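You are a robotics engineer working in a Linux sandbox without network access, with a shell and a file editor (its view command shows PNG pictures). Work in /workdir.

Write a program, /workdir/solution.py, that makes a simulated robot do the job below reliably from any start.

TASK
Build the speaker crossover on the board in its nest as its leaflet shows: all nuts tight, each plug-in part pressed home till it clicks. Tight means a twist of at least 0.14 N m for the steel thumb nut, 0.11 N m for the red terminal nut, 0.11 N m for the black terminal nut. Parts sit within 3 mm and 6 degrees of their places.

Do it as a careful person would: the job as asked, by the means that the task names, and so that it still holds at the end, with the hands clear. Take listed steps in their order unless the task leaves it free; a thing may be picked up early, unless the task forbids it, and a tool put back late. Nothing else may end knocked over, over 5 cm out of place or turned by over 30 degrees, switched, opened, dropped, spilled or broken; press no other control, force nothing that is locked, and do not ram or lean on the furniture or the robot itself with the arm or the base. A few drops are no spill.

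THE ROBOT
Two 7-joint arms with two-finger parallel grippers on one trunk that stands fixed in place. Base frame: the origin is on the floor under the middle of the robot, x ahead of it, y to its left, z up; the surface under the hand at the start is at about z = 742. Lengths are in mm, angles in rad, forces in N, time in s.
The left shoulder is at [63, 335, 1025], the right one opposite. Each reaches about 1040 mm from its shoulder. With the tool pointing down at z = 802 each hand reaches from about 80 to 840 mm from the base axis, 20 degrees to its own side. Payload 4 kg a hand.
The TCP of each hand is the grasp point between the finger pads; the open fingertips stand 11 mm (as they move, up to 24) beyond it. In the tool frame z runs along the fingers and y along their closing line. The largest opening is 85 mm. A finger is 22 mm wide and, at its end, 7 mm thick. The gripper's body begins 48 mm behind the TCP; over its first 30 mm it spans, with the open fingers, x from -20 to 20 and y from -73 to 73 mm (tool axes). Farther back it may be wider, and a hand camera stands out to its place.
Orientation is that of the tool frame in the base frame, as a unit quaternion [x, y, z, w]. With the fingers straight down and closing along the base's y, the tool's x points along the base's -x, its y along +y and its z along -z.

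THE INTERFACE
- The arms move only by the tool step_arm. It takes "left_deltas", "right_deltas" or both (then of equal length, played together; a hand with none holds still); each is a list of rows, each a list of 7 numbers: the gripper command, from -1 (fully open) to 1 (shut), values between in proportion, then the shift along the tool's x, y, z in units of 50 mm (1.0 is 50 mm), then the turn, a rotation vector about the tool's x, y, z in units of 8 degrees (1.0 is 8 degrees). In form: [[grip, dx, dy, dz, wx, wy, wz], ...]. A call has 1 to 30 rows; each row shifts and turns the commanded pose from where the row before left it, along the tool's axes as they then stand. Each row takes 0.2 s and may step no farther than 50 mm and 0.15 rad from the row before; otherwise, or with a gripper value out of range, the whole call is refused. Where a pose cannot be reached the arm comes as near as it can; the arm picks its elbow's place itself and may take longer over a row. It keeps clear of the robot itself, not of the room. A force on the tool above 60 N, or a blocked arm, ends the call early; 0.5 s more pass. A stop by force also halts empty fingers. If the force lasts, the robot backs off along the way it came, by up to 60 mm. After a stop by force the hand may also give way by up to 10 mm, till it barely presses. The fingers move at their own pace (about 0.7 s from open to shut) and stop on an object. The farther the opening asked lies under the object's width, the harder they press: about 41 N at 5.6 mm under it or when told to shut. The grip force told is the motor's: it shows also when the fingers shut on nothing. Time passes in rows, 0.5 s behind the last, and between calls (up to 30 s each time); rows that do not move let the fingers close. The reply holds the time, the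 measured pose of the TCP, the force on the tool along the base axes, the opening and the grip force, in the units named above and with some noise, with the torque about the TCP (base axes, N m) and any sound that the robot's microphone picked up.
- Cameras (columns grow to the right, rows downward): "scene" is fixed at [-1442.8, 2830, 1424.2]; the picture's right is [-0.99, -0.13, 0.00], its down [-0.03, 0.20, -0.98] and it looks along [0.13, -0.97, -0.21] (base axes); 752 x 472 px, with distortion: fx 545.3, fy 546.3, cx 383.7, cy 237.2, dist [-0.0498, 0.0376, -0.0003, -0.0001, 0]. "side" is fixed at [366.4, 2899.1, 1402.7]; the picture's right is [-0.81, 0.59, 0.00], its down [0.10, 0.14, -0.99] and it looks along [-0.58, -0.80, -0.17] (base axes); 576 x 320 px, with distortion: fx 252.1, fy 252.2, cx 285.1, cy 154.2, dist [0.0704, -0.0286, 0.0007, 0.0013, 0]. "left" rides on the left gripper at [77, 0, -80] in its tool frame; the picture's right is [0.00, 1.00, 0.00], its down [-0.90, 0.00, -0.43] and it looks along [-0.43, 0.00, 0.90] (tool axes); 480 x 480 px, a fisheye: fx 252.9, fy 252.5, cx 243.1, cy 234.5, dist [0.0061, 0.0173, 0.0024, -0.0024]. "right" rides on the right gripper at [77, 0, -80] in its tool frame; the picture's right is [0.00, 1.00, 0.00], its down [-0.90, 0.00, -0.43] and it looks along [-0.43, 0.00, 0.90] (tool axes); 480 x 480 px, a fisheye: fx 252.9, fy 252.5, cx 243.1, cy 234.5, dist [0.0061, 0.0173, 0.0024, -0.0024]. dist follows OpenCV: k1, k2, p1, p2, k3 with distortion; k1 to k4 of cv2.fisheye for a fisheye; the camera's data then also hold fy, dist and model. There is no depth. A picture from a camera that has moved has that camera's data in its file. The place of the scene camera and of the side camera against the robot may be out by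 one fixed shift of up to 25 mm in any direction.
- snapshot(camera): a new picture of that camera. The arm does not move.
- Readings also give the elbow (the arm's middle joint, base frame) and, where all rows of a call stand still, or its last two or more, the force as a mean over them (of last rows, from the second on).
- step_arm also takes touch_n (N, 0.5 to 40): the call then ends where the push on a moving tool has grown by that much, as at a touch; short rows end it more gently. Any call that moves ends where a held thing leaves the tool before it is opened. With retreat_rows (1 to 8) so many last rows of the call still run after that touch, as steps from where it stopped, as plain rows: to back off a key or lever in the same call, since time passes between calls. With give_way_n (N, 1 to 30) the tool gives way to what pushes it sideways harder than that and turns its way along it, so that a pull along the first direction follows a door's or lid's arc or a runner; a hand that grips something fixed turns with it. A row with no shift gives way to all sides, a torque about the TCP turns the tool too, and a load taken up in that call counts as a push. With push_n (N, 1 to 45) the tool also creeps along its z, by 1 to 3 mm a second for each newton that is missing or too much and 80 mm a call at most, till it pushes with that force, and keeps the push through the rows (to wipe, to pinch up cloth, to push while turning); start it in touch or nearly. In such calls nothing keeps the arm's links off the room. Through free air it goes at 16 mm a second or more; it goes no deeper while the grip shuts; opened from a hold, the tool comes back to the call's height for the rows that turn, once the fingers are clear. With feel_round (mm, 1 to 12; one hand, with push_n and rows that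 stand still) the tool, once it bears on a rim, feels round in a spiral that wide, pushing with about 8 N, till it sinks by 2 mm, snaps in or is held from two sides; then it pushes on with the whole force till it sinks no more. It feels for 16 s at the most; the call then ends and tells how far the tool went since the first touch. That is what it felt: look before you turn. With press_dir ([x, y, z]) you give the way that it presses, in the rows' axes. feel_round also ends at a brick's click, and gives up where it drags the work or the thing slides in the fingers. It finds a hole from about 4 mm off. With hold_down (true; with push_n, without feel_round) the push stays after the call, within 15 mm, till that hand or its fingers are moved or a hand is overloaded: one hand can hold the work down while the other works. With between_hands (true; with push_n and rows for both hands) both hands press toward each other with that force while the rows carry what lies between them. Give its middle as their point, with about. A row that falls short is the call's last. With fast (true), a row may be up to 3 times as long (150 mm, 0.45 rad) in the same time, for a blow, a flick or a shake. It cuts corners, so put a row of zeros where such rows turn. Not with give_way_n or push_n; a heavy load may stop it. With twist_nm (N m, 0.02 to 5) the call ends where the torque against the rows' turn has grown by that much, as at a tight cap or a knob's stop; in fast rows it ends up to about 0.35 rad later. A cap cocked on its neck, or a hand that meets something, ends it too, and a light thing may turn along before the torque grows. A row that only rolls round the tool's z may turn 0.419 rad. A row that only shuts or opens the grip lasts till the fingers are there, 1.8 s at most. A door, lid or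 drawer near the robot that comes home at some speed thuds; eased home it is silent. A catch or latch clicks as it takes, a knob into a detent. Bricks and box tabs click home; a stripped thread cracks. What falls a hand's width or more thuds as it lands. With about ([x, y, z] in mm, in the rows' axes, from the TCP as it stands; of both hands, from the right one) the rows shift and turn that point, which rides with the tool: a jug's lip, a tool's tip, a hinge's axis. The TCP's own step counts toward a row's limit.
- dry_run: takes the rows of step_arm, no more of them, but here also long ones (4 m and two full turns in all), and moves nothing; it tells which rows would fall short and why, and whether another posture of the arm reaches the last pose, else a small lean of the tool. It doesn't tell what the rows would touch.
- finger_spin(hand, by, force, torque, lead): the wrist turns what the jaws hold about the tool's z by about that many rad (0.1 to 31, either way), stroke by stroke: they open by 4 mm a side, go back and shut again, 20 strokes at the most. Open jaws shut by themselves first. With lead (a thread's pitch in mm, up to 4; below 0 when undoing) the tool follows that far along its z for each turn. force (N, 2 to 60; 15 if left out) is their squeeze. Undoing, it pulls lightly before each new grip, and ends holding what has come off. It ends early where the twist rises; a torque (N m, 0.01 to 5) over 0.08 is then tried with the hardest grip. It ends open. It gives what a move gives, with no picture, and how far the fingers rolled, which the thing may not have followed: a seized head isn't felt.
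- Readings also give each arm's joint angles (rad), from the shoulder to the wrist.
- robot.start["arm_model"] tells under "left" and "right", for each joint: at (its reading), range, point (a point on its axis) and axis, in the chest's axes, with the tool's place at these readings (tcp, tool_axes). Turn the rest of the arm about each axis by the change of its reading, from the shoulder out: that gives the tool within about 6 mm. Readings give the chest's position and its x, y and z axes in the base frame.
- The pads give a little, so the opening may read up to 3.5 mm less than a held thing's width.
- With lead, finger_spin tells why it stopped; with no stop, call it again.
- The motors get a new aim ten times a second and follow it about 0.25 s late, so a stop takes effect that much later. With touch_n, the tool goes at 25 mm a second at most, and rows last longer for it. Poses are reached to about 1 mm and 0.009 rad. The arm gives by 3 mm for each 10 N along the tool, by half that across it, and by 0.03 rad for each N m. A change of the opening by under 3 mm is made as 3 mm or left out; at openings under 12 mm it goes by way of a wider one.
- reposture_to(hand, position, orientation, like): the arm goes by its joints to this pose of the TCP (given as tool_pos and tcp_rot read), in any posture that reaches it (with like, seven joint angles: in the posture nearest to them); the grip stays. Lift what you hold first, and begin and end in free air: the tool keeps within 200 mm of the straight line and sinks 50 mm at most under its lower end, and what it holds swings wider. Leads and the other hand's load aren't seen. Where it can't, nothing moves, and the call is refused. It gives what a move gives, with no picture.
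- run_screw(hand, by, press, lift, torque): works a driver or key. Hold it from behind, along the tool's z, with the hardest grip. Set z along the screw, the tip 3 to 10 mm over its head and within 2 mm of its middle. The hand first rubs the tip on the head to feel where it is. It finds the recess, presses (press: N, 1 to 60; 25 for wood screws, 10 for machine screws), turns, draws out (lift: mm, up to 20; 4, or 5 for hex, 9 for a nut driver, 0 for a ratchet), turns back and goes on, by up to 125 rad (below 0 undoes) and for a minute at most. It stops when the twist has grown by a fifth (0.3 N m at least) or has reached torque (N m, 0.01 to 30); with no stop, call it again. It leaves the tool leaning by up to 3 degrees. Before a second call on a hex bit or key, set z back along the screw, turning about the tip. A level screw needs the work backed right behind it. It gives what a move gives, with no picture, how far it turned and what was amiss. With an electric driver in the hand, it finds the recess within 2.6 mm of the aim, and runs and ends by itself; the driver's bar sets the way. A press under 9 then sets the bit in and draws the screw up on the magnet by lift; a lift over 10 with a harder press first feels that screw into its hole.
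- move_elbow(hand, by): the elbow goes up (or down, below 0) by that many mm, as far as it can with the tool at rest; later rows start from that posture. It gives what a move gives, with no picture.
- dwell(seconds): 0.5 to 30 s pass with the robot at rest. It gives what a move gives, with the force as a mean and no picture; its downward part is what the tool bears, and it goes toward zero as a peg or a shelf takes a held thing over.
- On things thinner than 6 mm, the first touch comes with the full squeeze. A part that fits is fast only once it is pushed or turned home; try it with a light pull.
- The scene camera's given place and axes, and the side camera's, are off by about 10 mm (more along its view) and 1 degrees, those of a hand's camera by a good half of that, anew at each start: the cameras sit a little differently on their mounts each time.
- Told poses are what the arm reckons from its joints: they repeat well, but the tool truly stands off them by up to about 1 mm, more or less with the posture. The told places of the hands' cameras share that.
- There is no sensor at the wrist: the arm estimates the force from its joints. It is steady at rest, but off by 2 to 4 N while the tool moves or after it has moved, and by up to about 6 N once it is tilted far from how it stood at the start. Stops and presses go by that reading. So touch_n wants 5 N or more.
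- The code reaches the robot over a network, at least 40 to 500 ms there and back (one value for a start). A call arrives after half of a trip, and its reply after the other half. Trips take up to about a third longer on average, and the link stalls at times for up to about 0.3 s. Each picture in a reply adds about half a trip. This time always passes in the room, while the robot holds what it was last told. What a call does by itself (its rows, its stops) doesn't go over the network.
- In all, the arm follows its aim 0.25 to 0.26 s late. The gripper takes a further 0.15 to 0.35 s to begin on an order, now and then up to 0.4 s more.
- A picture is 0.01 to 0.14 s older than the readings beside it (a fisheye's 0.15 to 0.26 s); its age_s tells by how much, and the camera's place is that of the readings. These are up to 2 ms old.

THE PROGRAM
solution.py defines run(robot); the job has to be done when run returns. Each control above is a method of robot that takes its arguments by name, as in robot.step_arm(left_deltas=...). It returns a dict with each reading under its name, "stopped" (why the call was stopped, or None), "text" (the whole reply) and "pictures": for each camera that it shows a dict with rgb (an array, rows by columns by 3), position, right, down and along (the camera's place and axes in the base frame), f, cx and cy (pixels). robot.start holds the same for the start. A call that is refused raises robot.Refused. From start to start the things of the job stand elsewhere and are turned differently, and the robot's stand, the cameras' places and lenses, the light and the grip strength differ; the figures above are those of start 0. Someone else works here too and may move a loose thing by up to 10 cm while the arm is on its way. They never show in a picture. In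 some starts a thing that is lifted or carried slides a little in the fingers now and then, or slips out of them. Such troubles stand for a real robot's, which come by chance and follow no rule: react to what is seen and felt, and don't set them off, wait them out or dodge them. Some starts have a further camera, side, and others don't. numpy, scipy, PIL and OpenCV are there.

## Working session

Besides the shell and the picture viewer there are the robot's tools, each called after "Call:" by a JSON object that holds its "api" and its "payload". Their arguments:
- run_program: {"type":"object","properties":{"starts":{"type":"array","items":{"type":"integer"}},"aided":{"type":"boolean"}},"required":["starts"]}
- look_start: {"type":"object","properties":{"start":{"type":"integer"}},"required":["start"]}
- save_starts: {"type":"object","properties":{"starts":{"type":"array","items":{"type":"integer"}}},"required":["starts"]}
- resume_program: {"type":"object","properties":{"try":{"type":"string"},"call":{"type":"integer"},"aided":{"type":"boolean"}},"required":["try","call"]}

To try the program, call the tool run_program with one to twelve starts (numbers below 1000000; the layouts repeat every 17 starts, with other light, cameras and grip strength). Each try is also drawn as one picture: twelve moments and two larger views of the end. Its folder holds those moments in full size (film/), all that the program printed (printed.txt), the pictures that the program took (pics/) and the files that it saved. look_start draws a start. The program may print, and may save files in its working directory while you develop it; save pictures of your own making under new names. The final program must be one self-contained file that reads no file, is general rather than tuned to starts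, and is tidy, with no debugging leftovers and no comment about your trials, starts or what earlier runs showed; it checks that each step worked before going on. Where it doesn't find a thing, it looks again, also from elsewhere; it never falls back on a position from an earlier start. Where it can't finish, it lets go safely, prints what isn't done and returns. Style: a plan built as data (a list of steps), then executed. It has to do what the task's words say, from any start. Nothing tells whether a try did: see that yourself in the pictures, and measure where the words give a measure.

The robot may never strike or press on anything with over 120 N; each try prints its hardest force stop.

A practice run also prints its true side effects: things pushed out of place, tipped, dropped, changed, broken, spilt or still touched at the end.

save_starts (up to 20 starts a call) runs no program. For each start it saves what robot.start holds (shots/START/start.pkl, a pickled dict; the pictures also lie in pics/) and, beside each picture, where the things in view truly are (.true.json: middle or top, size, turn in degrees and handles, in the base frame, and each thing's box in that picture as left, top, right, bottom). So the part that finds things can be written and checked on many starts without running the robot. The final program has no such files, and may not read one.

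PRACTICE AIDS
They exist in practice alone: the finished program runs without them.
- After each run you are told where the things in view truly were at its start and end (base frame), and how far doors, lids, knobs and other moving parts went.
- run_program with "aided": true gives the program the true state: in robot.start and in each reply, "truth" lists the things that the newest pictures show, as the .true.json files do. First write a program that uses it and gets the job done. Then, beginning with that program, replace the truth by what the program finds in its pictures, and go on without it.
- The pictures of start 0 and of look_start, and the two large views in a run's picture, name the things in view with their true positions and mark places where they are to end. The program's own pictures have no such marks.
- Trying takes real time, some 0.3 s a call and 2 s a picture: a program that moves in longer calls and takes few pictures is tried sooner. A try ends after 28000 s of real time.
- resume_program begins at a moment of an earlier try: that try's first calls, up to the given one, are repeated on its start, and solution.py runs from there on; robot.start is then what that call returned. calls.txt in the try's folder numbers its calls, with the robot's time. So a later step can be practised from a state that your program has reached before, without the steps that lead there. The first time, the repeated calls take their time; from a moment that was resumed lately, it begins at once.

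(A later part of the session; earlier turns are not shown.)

View /workdir/tmp/a.png

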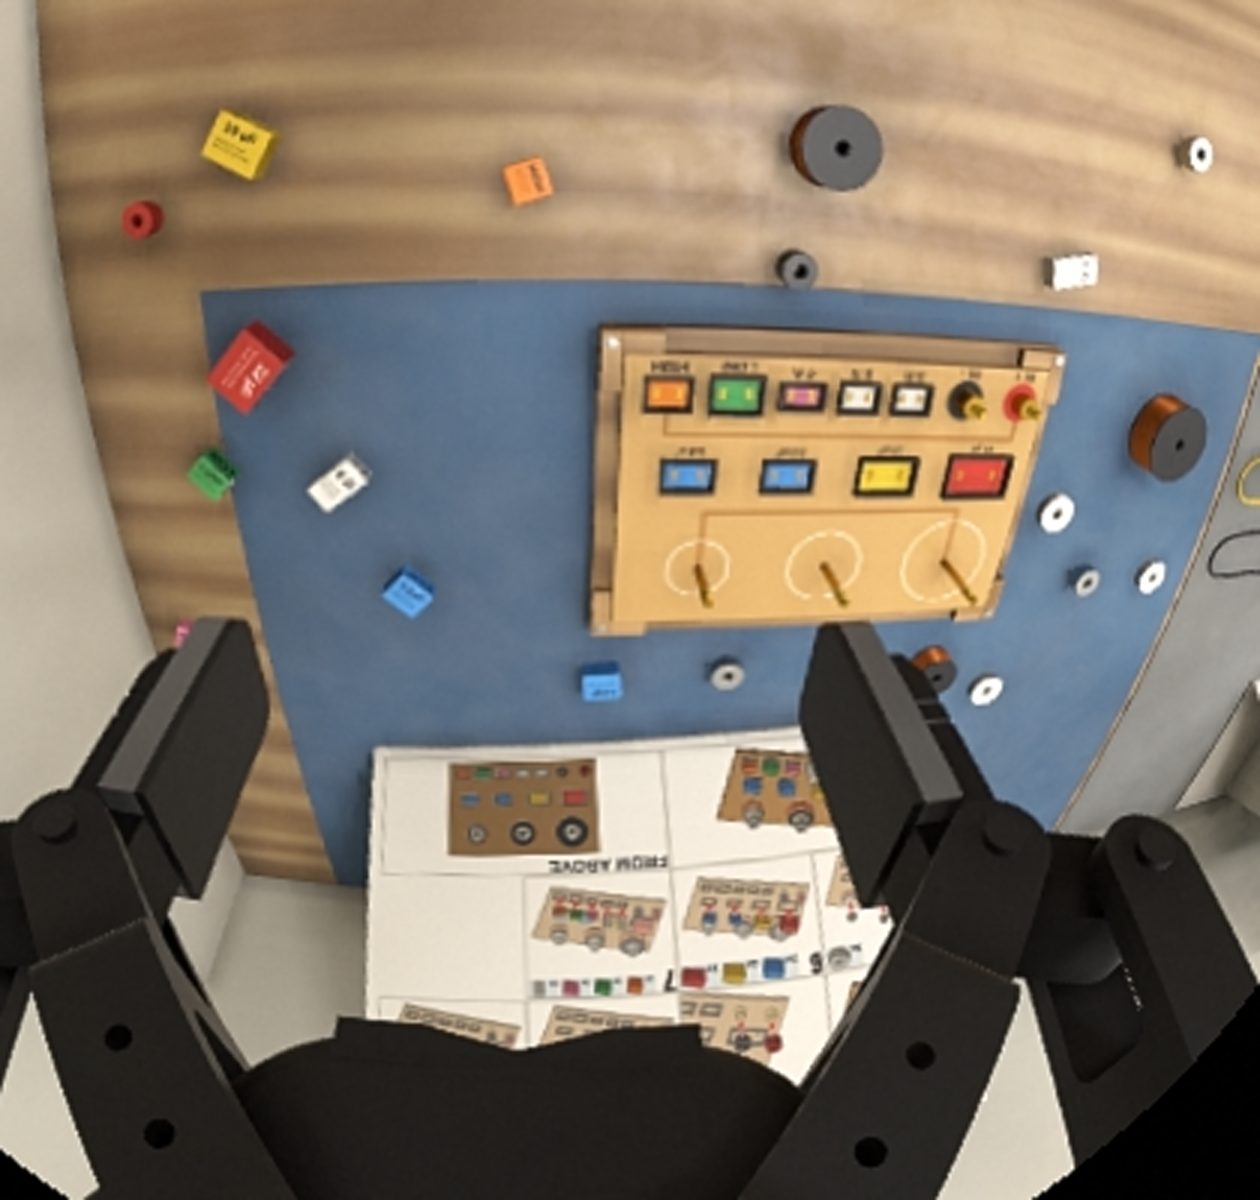

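View /workdir/tmp/b.png

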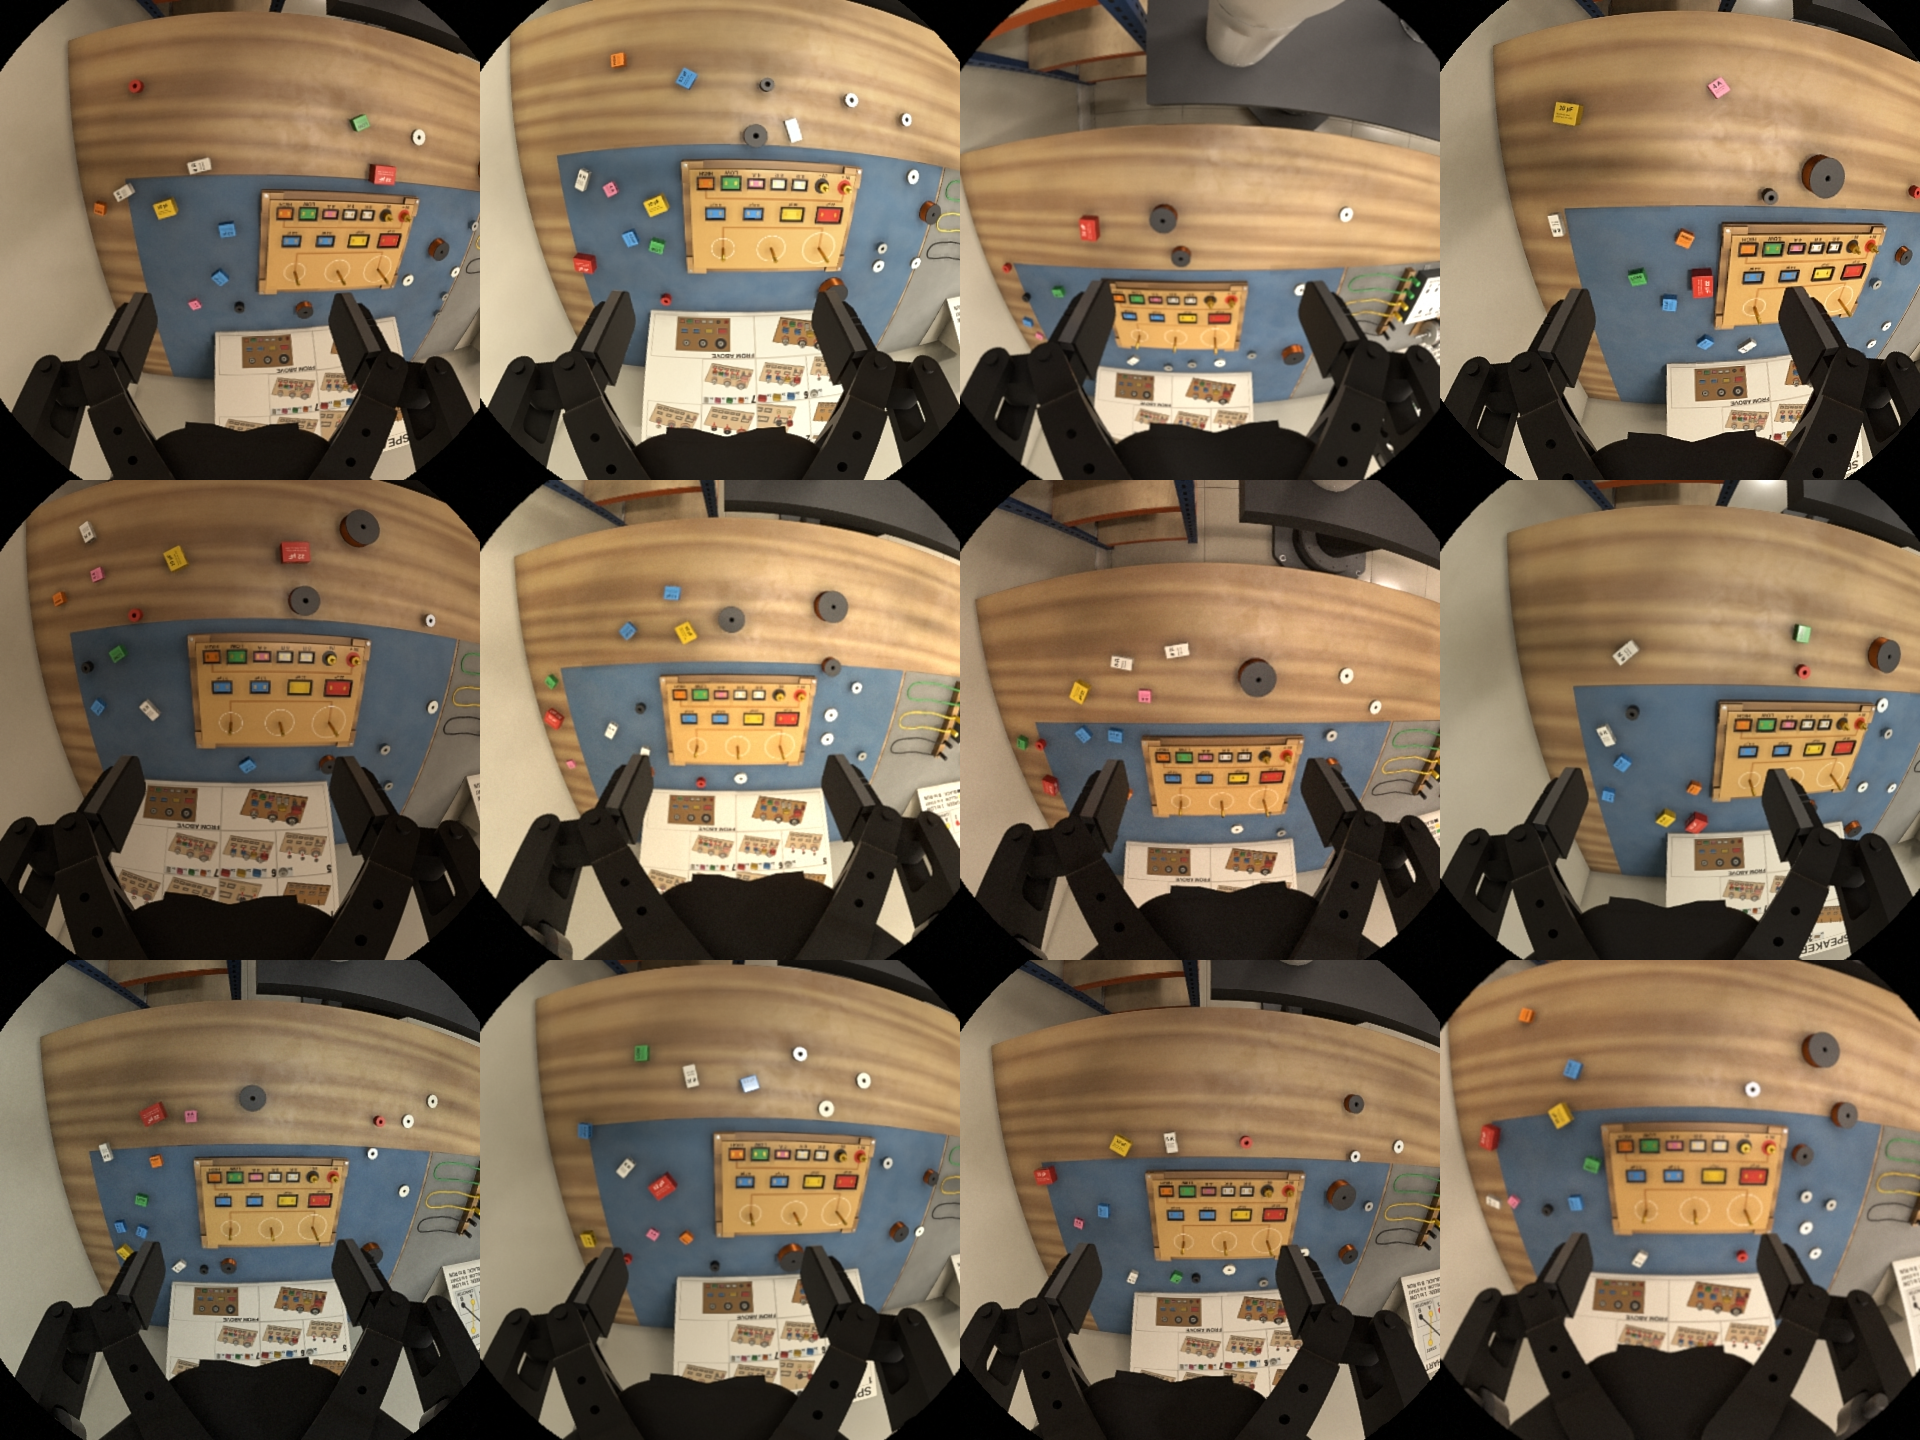

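```bash
cd /workdir; python3 -c "
import json,pickle,glob,collections,numpy as np
D=collections.defaultdict(list)
for i in range(17):
    s=pickle.load(open(f'shots/{i}/start.pkl','rb'))
    print(i,s['left_tool_pos'],s['right_tool_pos'],s['left_tcp_rot'],s['right_tcp_rot'],s['chest position'],list(s['pictures']), s['pictures']['right']['f'],s['pictures']['right']['cx'],s['pictures']['right']['cy'],s['pictures']['right']['rgb'].shape)
    seen={}
    for f in glob.glob(f'shots/{i}/pics/*.true.json'):
        for t in json.load(open(f))['things']:
            seen[(t['name'],tuple(t['centre']))]=t
    print('   ',len(seen), 'zs',sorted(set(t['foot_top_z'][0] for t in seen.values())))
    for t in seen.values(): D[t['name']].append(t)
for k,v in D.items():
    c=np.array([t['centre'] for t in v])
    print(k,len(v),c.min(0),c.max(0),set(tuple(t['size']) for t in v),set(t['tilt'] for t in v))
"
```

```text
0 [543.2, -12.1, 1060.3] [446.8, -605.4, 1058.3] [0.0, 1.0, 0.0, 0.0] [-0.001, 1.0, 0.0, 0.0] [0.1, -0.0, 1024.7] ['scene', 'right', 'left', 'side'] 252.9 243.1 234.5 (480, 480, 3)
    16 zs [740.0, 742.0]
1 [455.2, -65.0, 1087.9] [448.4, -603.8, 1046.0] [0.0, 1.0, 0.0, 0.0] [-0.001, 1.0, 0.0, 0.0] [0.2, -0.0, 1024.7] ['scene', 'right', 'left', 'side'] 252.9 243.1 234.5 (480, 480, 3)
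    16 zs [740.0, 742.0]
2 [454.2, -71.7, 1035.4] [492.9, -517.2, 1048.8] [0.0, 1.0, 0.0, 0.0] [-0.002, 1.0, -0.002, 0.001] [-0.2, -0.0, 1025.1] ['scene', 'right', 'left', 'side'] 252.9 243.1 234.5 (480, 480, 3)
    16 zs [740.0, 742.0]
3 [538.0, -76.2, 1003.6] [261.4, -378.6, 1054.6] [0.001, 1.0, -0.001, 0.001] [0.0, 1.0, 0.0, 0.001] [0.2, -0.1, 1024.9] ['scene', 'right', 'left', 'side'] 252.9 243.1 234.5 (480, 480, 3)
    16 zs [740.0, 742.0]
4 [452.9, -78.9, 1071.2] [412.0, -628.8, 987.4] [0.0, 1.0, 0.0, 0.0] [0.0, 1.0, 0.0, 0.0] [-0.2, 0.0, 1024.8] ['scene', 'right', 'left', 'side'] 252.9 243.1 234.5 (480, 480, 3)
    16 zs [740.0, 742.0]
5 [375.0, -30.0, 1055.5] [497.2, -546.3, 1053.8] [0.0, 1.0, 0.0, 0.0] [0.0, 1.0, 0.0, 0.0] [-0.1, 0.1, 1024.9] ['scene', 'right', 'left', 'side'] 252.9 243.1 234.5 (480, 480, 3)
    16 zs [740.0, 742.0]
6 [375.3, -30.0, 1038.1] [418.0, -452.5, 1096.6] [-0.001, 1.0, 0.0, 0.0] [0.0, 1.0, 0.0, 0.0] [0.1, 0.0, 1025.0] ['scene', 'right', 'left', 'side'] 252.9 243.1 234.5 (480, 480, 3)
    16 zs [740.0, 742.0]
7 [453.8, -73.7, 1082.8] [376.7, -517.7, 1037.0] [0.0, 1.0, 0.0, 0.0] [-0.001, 1.0, -0.001, 0.001] [-0.1, 0.1, 1024.7] ['scene', 'right', 'left', 'side'] 252.9 243.1 234.5 (480, 480, 3)
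    16 zs [740.0, 742.0]
8 [374.2, -38.3, 1039.6] [409.5, -634.8, 1011.1] [0.0, 1.0, 0.0, 0.0] [0.0, 1.0, 0.0, 0.0] [0.1, -0.1, 1024.8] ['scene', 'right', 'left', 'side'] 252.9 243.1 234.5 (480, 480, 3)
    16 zs [740.0, 742.0]
9 [375.9, -30.9, 1035.5] [418.4, -487.9, 1096.6] [-0.002, 1.0, 0.0, 0.0] [-0.001, 1.0, 0.0, 0.0] [0.2, 0.0, 1024.8] ['scene', 'right', 'left', 'side'] 252.9 243.1 234.5 (480, 480, 3)
    16 zs [740.0, 742.0]
10 [543.3, -9.8, 1091.2] [470.3, -569.8, 1068.5] [0.0, 1.0, 0.0, 0.0] [0.001, 1.0, 0.0, 0.001] [-0.0, -0.1, 1024.7] ['scene', 'right', 'left', 'side'] 252.9 243.1 234.5 (480, 480, 3)
    16 zs [740.0, 742.0]
11 [376.2, -4.0, 1026.2] [397.8, -483.2, 1082.9] [0.0, 1.0, 0.0, 0.0] [0.0, 1.0, -0.001, 0.0] [-0.0, -0.0, 1024.8] ['scene', 'right', 'left', 'side'] 252.9 243.1 234.5 (480, 480, 3)
    16 zs [740.0, 742.0]
12 [540.5, -56.2, 1063.2] [489.0, -512.3, 1035.8] [0.0, 1.0, 0.0, 0.0] [0.0, 1.0, 0.0, 0.0] [0.0, 0.0, 1024.6] ['scene', 'right', 'left', 'side'] 252.9 243.1 234.5 (480, 480, 3)
    16 zs [739.0, 740.0, 742.0]
13 [375.4, -17.7, 995.5] [374.1, -536.3, 1096.5] [0.0, 1.0, 0.001, 0.0] [0.0, 1.0, 0.0, 0.0] [-0.1, -0.1, 1024.9] ['scene', 'right', 'left', 'side'] 252.9 243.1 234.5 (480, 480, 3)
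    16 zs [740.0, 742.0]
14 [375.8, -29.4, 1049.9] [355.3, -512.8, 1021.7] [0.0, 1.0, -0.001, 0.0] [0.0, 1.0, 0.0, 0.0] [-0.1, 0.0, 1024.8] ['scene', 'right', 'left', 'side'] 252.9 243.1 234.5 (480, 480, 3)
    16 zs [740.0, 742.0]
15 [542.1, -40.1, 1062.9] [395.4, -485.6, 1096.4] [0.0, 1.0, 0.001, 0.0] [0.0, 1.0, 0.0, 0.0] [-0.1, 0.1, 1024.8] ['scene', 'right', 'left', 'side'] 252.9 243.1 234.5 (480, 480, 3)
    16 zs [739.0, 740.0, 742.0]
16 [453.3, -77.0, 1055.9] [381.3, -560.9, 1088.1] [0.0, 1.0, 0.0, 0.0] [0.0, 1.0, 0.0, 0.0] [0.1, -0.1, 1024.9] ['scene', 'right', 'left', 'side'] 252.9 243.1 234.5 (480, 480, 3)
    16 zs [740.0, 742.0]
large copper coil 17 [ 298. -440.  753.] [ 726. -102.  755.] {(56.0, 56.0, 26.0)} {0}
white clamp disc 49 [ 332. -496.  744.] [863. -77. 746.] {(27.0, 27.0, 8.0)} {0, 7}
medium copper coil 17 [ 267. -473.  751.] [ 820. -103.  753.] {(44.0, 44.0, 22.0)} {0, 4}
small copper coil 17 [ 340. -523.  749.] [ 832. -109.  751.] {(34.0, 34.0, 18.0)} {0, 4}
red terminal nut 17 [ 305. -843.  749.] [ 734. -236.  751.] {(20.0, 20.0, 18.0)} {0}
black terminal nut 17 [ 359. -833.  749.] [ 815. -455.  751.] {(20.0, 20.0, 18.0)} {0}
steel thumb nut 51 [ 338. -545.  747.] [842. -35. 749.] {(22.0, 22.0, 14.0)} {0}
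red capacitor 17 [ 350. -858.  751.] [ 733. -379.  753.] {(40.0, 22.0, 30.0)} {90, 86}
yellow capacitor 17 [ 280. -850.  749.] [ 719. -526.  751.] {(32.0, 18.0, 26.0)} {90}
blue capacitor 34 [ 327. -860.  747.] [ 713. -521.  749.] {(25.0, 14.0, 22.0)} {89, 90, 82}
white resistor 19 [ 284. -888.  746.] [ 738. -293.  748.] {(18.0, 12.0, 34.0)} {90}
```

```bash
cd /workdir; cat > solution.py <<'EOF'
import numpy as np, os, sys, pickle
from scipy.spatial.transform import Rotation as Rot
DOWN=np.array([[-1,0,0],[0,1,0],[0,0,-1.]])
def run(robot):
    print(os.getcwd(), os.listdir('.'), os.path.exists('/workdir/shots'), dir(robot))
    st={'r':robot.start}
    def pose(h): 
        r=st['r']; return np.array(r[h+'_tool_pos']), Rot.from_quat(r[h+'_tcp_rot']).as_matrix()
    def go(h,p,R,g=-1):
        p0,R0=pose(h); p=np.array(p,float)
        w=Rot.from_matrix(R0.T@R).as_rotvec()
        n=int(max(1,np.ceil(np.linalg.norm(p-p0)/45),np.ceil(np.linalg.norm(w)/0.14)))
        rows=[];Rc=R0
        for i in range(n):
            d=Rc.T@((p-p0)/n)
            rows.append([g,*(d/50),*(w/n/np.radians(8))]); Rc=Rc@Rot.from_rotvec(w/n).as_matrix()
        for i in range(0,n,30):
            st['r']=robot.step_arm(**{h+'_deltas':[[float(x) for x in r] for r in rows[i:i+30]]})
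        r=st['r']
        print('go',p,'->',r[h+'_tool_pos'],r['stopped'],list(r['pictures']),r['time'])
    def tilt(a): return Rot.from_euler('y',-a,degrees=True).as_matrix()@DOWN
    def snap(h):
        r=robot.snapshot(camera=h); print(r['text']); print(r.keys())
    go('left',[400,200,1100],DOWN)
    print(st['r']['text'])
    go('right',[650,-480,950],tilt(35)); snap('right')
    for y in (-560,-400):
        for z,x in ((930,760),(830,720)):
            go('right',[x,y,z],tilt(30)); snap('right')
    go('right',[600,-450,900],DOWN); snap('right')
    go('right',[600,-450,820],DOWN); snap('right')
    go('right',[560,-520,800],DOWN); snap('right')
    go('right',[560,-400,810],DOWN); snap('right')
    go('right',[560,-400,900],DOWN,1); snap('right')
    print(st['r']['text'])
EOF
```

```text
(no output)
```

Call:
{"api": "run_program", "payload": {"starts": [0], "aided": true}}

```text
start 0: the program ran to its end; ended at 31 s after 21 calls; force stops 0; side effects: none; picture: runs/003_start0/film.png
truly, at the start (base frame, mm): large copper coil middle [528.0, -178.0, 755.0], turned -149.0 degrees; white clamp disc middle [746.0, -265.0, 746.0], turned 53.0 degrees; medium copper coil middle [373.0, -458.0, 751.0], turned -56.0 degrees; white clamp disc middle [589.0, -258.0, 746.0], turned -65.0 degrees; small copper coil middle [718.0, -324.0, 751.0], turned -131.0 degrees; white clamp disc middle [648.0, -134.0, 746.0], turned 146.0 degrees; red terminal nut middle [405.0, -826.0, 749.0], turned -164.0 degrees; black terminal nut middle [438.0, -474.0, 749.0], turned 111.0 degrees; steel thumb nut middle [707.0, -484.0, 749.0], turned -105.0 degrees; steel thumb nut middle [338.0, -203.0, 747.0], turned 85.0 degrees; steel thumb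 nut middle [644.0, -211.0, 749.0], turned -107.0 degrees; red capacitor middle [492.0, -769.0, 753.0], turned 136.0 degrees; yellow capacitor middle [370.0, -763.0, 749.0], turned -121.0 degrees; blue capacitor middle [713.0, -568.0, 749.0], turned 95.0 degrees; blue capacitor middle [641.0, -690.0, 749.0], turned -133.0 degrees; white resistor middle [425.0, -293.0, 746.0], turned -168.0 degrees
truly, at the end (base frame, mm): large copper coil middle [528.0, -178.0, 755.0], turned -149.0 degrees; white clamp disc middle [746.0, -265.0, 746.0], turned 53.0 degrees; medium copper coil middle [373.0, -458.0, 751.0], turned -56.0 degrees; white clamp disc middle [589.0, -258.0, 746.0], turned -65.0 degrees; small copper coil middle [718.0, -324.0, 751.0], turned -131.0 degrees; white clamp disc middle [648.0, -134.0, 746.0], turned 146.0 degrees; black terminal nut middle [438.0, -474.0, 749.0], turned 111.0 degrees; steel thumb nut middle [707.0, -484.0, 749.0], turned -105.0 degrees; steel thumb nut middle [338.0, -203.0, 747.0], turned 85.0 degrees; steel thumb nut middle [644.0, -211.0, 749.0], turned -107.0 degrees; red capacitor middle [492.0, -769.0, 753.0], turned 136.0 degrees; yellow capacitor middle [370.0, -763.0, 749.0], turned -121.0 degrees; blue capacitor middle [713.0, -568.0, 749.0], turned 95.0 degrees; blue capacitor middle [641.0, -690.0, 749.0], turned -133.0 degrees; white resistor middle [425.0, -293.0, 746.0], turned -168.0 degrees; white resistor middle [565.0, -726.0, 748.0], turned -144.0 degrees
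 1058.2]
right_tcp_rot: [-0.001, 1.0, 0.0, 0.0]
right_contact_force: [-0.9, 1.4, -2.5]
right_ft_torque: [-0.27, 0.0, 0.05]
right_width: 85.1
right_grip_force: 0.0
right_joint angles: [-0.33, 0.414, 0.459, 1.326, -0.18, 1.443, -2.361]
right_elbow: [220.3, -391.3, 1408.8]
left joints allow a turn about the tool's z of: [0.349, -5.934]
chest position: [0.1, -0.0, 1024.7]
chest axes: [[1.0, 0.0001, 0.0], [-0.0001, 1.0, 0.0], [0.0, 0.0, 1.0]]
go [ 650. -480.  950.] -> [650.4, -480.0, 950.2] None [] 4.3
taken
dict_keys(['stopped', 'text', 'taken', 'truth', 'pictures'])
go [ 760. -560.  930.] -> [760.0, -560.1, 929.5] None [] 7.0
taken
dict_keys(['stopped', 'text', 'taken', 'truth', 'pictures'])
go [ 720. -560.  830.] -> [721.0, -559.1, 830.8] None [] 10.0
taken
dict_keys(['stopped', 'text', 'taken', 'truth', 'pictures'])
go [ 760. -400.  930.] -> [759.3, -399.3, 929.5] None [] 13.0
taken
dict_keys(['stopped', 'text', 'taken', 'truth', 'pictures'])
go [ 720. -400.  830.] -> [719.1, -400.1, 830.0] None [] 15.4
taken
dict_keys(['stopped', 'text', 'taken', 'truth', 'pictures'])
go [ 600. -450.  900.] -> [600.3, -451.7, 899.2] None [] 18.7
taken
dict_keys(['stopped', 'text', 'taken', 'truth', 'pictures'])
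go [ 600. -450.  820.] -> [600.8, -449.9, 820.3] None [] 20.9
taken
dict_keys(['stopped', 'text', 'taken', 'truth', 'pictures'])
go [ 560. -520.  800.] -> [559.3, -519.5, 800.5] None [] 23.8
taken
dict_keys(['stopped', 'text', 'taken', 'truth', 'pictures'])
go [ 560. -400.  810.] -> [560.3, -401.3, 809.6] None [] 26.8
taken
dict_keys(['stopped', 'text', 'taken', 'truth', 'pictures'])
go [ 560. -400.  900.] -> [559.7, -398.9, 899.4] None [] 29.9
taken
dict_keys(['stopped', 'text', 'taken', 'truth', 'pictures'])
time: 29.9
left_tool_pos: [399.9, 200.3, 1100.2]
left_tcp_rot: [0.0, 1.0, 0.0, 0.0]
left_contact_force: [0.0, 1.0, -2.0]
left_ft_torque: [-0.18, 0.12, 0.01]
left_width: 85.1
left_grip_force: 0.1
left_joint angles: [0.22, 0.127, -0.164, 1.548, 0.021, 1.466, 2.758]
left_elbow: [113.0, 324.1, 1441.8]
right_tool_pos: [559.7, -398.9, 899.4]
right_tcp_rot: [0.001, 1.0, 0.001, 0.003]
right_contact_force: [-0.5, 2.5, -1.7]
right_ft_torque: [-0.39, 0.03, 0.21]
right_width: 0.0
right_grip_force: 33.1
right_joint angles: [0.171, 0.625, 0.508, 1.543, -0.335, 1.056, -2.721]
right_elbow: [306.0, -294.0, 1364.0]
right joints allow a turn about the tool's z of: [0.873, -6.283]
chest position: [0.1, -0.0, 1024.7]
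chest axes: [[1.0, 0.0, 0.0], [0.0, 1.0, 0.0], [0.0, 0.0, 1.0]]
```

```bash
cd /workdir; ls -R runs/003_start0; head -30 runs/003_start0/printed.txt; cat runs/003_start0/calls.txt | cut -c1-200
```

```text
runs/003_start0:
calls.txt
film
film.png
pics
printed.txt
solution.py

runs/003_start0/film:
00_0s.png
01_7s.png
02_7s.png
03_13s.png
04_13s.png
05_19s.png
06_19s.png
07_24s.png
08_24s.png
09_30s.png
10_30s.png
11_31s.png

runs/003_start0/pics:
000_left.json
000_left.png
000_right.json
000_right.png
000_scene.json
000_scene.png
000_side.json
000_side.png
003_right.json
003_right.png
006_right.json
006_right.png
008_right.json
008_right.png
011_right.json
011_right.png
013_right.json
013_right.png
016_right.json
016_right.png
018_right.json
018_right.png
021_right.json
021_right.png
023_right.json
023_right.png
026_right.json
026_right.png
/workdir/runs/003_start0 ['.link', 'solution.py', 'printed.txt', 'pics'] True ['Refused', '__class__', '__copy__', '__deepcopy__', '__delattr__', '__dict__', '__dir__', '__doc__', '__eq__', '__firstlineno__', '__format__', '__ge__', '__getattr__', '__getattribute__', '__getstate__', '__gt__', '__hash__', '__init__', '__init_subclass__', '__le__', '__lt__', '__module__', '__ne__', '__new__', '__reduce__', '__reduce_ex__', '__repr__', '__setattr__', '__sizeof__', '__static_attributes__', '__str__', '__subclasshook__', '__weakref__', '_answer', '_n', 'start']
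go [ 400.  200. 1100.] -> [399.8, 200.5, 1100.2] None [] 2.1
time: 2.1
left_tool_pos: [399.8, 200.5, 1100.2]
left_tcp_rot: [0.0, 1.0, -0.001, 0.001]
left_contact_force: [1.3, -0.4, -2.4]
left_ft_torque: [0.11, 0.37, -0.14]
left_width: 85.1
left_grip_force: 0.1
left_joint angles: [0.218, 0.127, -0.164, 1.55, 0.019, 1.464, 2.758]
left_elbow: [112.0, 323.9, 1442.1]
right_tool_pos: [446.9, -605.4, 1058.2]
right_tcp_rot: [-0.001, 1.0, 0.0, 0.0]
right_contact_force: [-0.9, 1.4, -2.5]
right_ft_torque: [-0.27, 0.0, 0.05]
right_width: 85.1
right_grip_force: 0.0
right_joint angles: [-0.33, 0.414, 0.459, 1.326, -0.18, 1.443, -2.361]
right_elbow: [220.3, -391.3, 1408.8]
left joints allow a turn about the tool's z of: [0.349, -5.934]
chest position: [0.1, -0.0, 1024.7]
chest axes: [[1.0, 0.0001, 0.0], [-0.0001, 1.0, 0.0], [0.0, 0.0, 1.0]]
go [ 650. -480.  950.] -> [650.4, -480.0, 950.2] None [] 4.3
taken
dict_keys(['stopped', 'text', 'taken', 'truth', 'pictures'])
go [ 760. -560.  930.] -> [760.0, -560.1, 929.5] None [] 7.0
taken
dict_keys(['stopped', 'text', 'taken', 'truth', 'pictures'])
go [ 720. -560.  830.] -> [721.0, -559.1, 830.8] None [] 10.0
taken
1 2.1 s step_arm
2 4.3 s step_arm
3 4.8 s snapshot
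4 7.0 s step_arm
5 7.5 s snapshot
6 10.0 s step_arm
7 10.5 s snapshot
8 13.0 s step_arm
9 13.6 s snapshot
10 15.4 s step_arm
11 15.9 s snapshot
12 18.7 s step_arm
13 19.2 s snapshot
14 20.9 s step_arm
15 21.4 s snapshot
16 23.8 s step_arm
17 24.3 s snapshot
18 26.8 s step_arm
19 27.3 s snapshot
20 29.9 s step_arm
21 30.4 s snapshot
```

View /workdir/runs/003_start0/film.png

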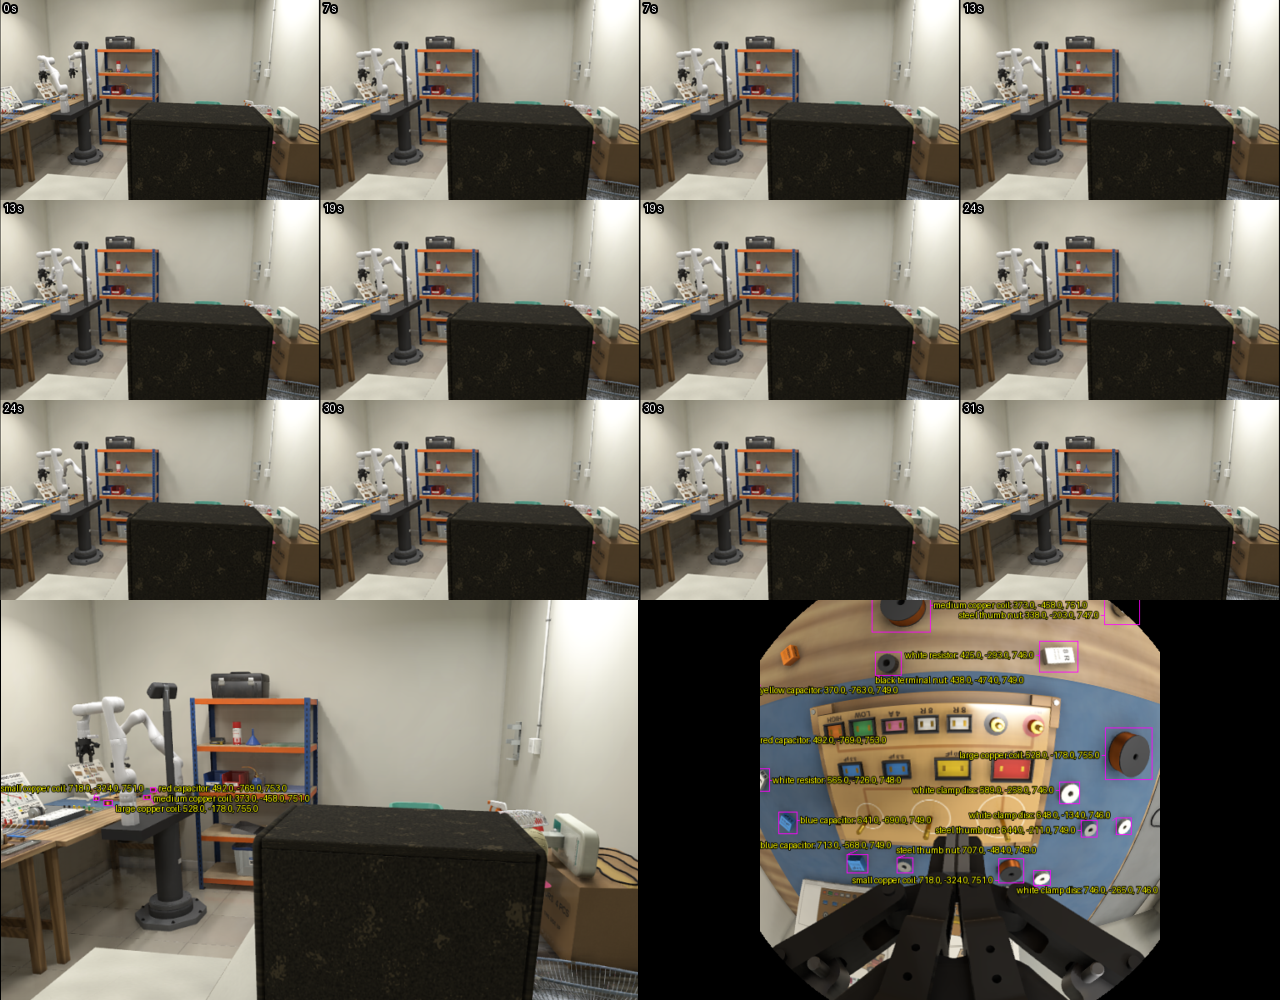

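```bash
cd /workdir; python3 -c "
import cv2,numpy as np
d='runs/003_start0/pics/'
def L(n,s=2): return cv2.resize(cv2.imread(d+n+'_right.png')[::-1,::-1],None,fx=s,fy=s,interpolation=cv2.INTER_CUBIC)
cv2.imwrite('tmp/a.png',np.vstack([np.hstack([L('011'),L('006')]),np.hstack([L('013'),L('008')])]))
cv2.imwrite('tmp/b.png',np.vstack([np.hstack([L('003'),L('018')]),np.hstack([L('023'),L('021')])]))
"
```

```text
(no output)
```

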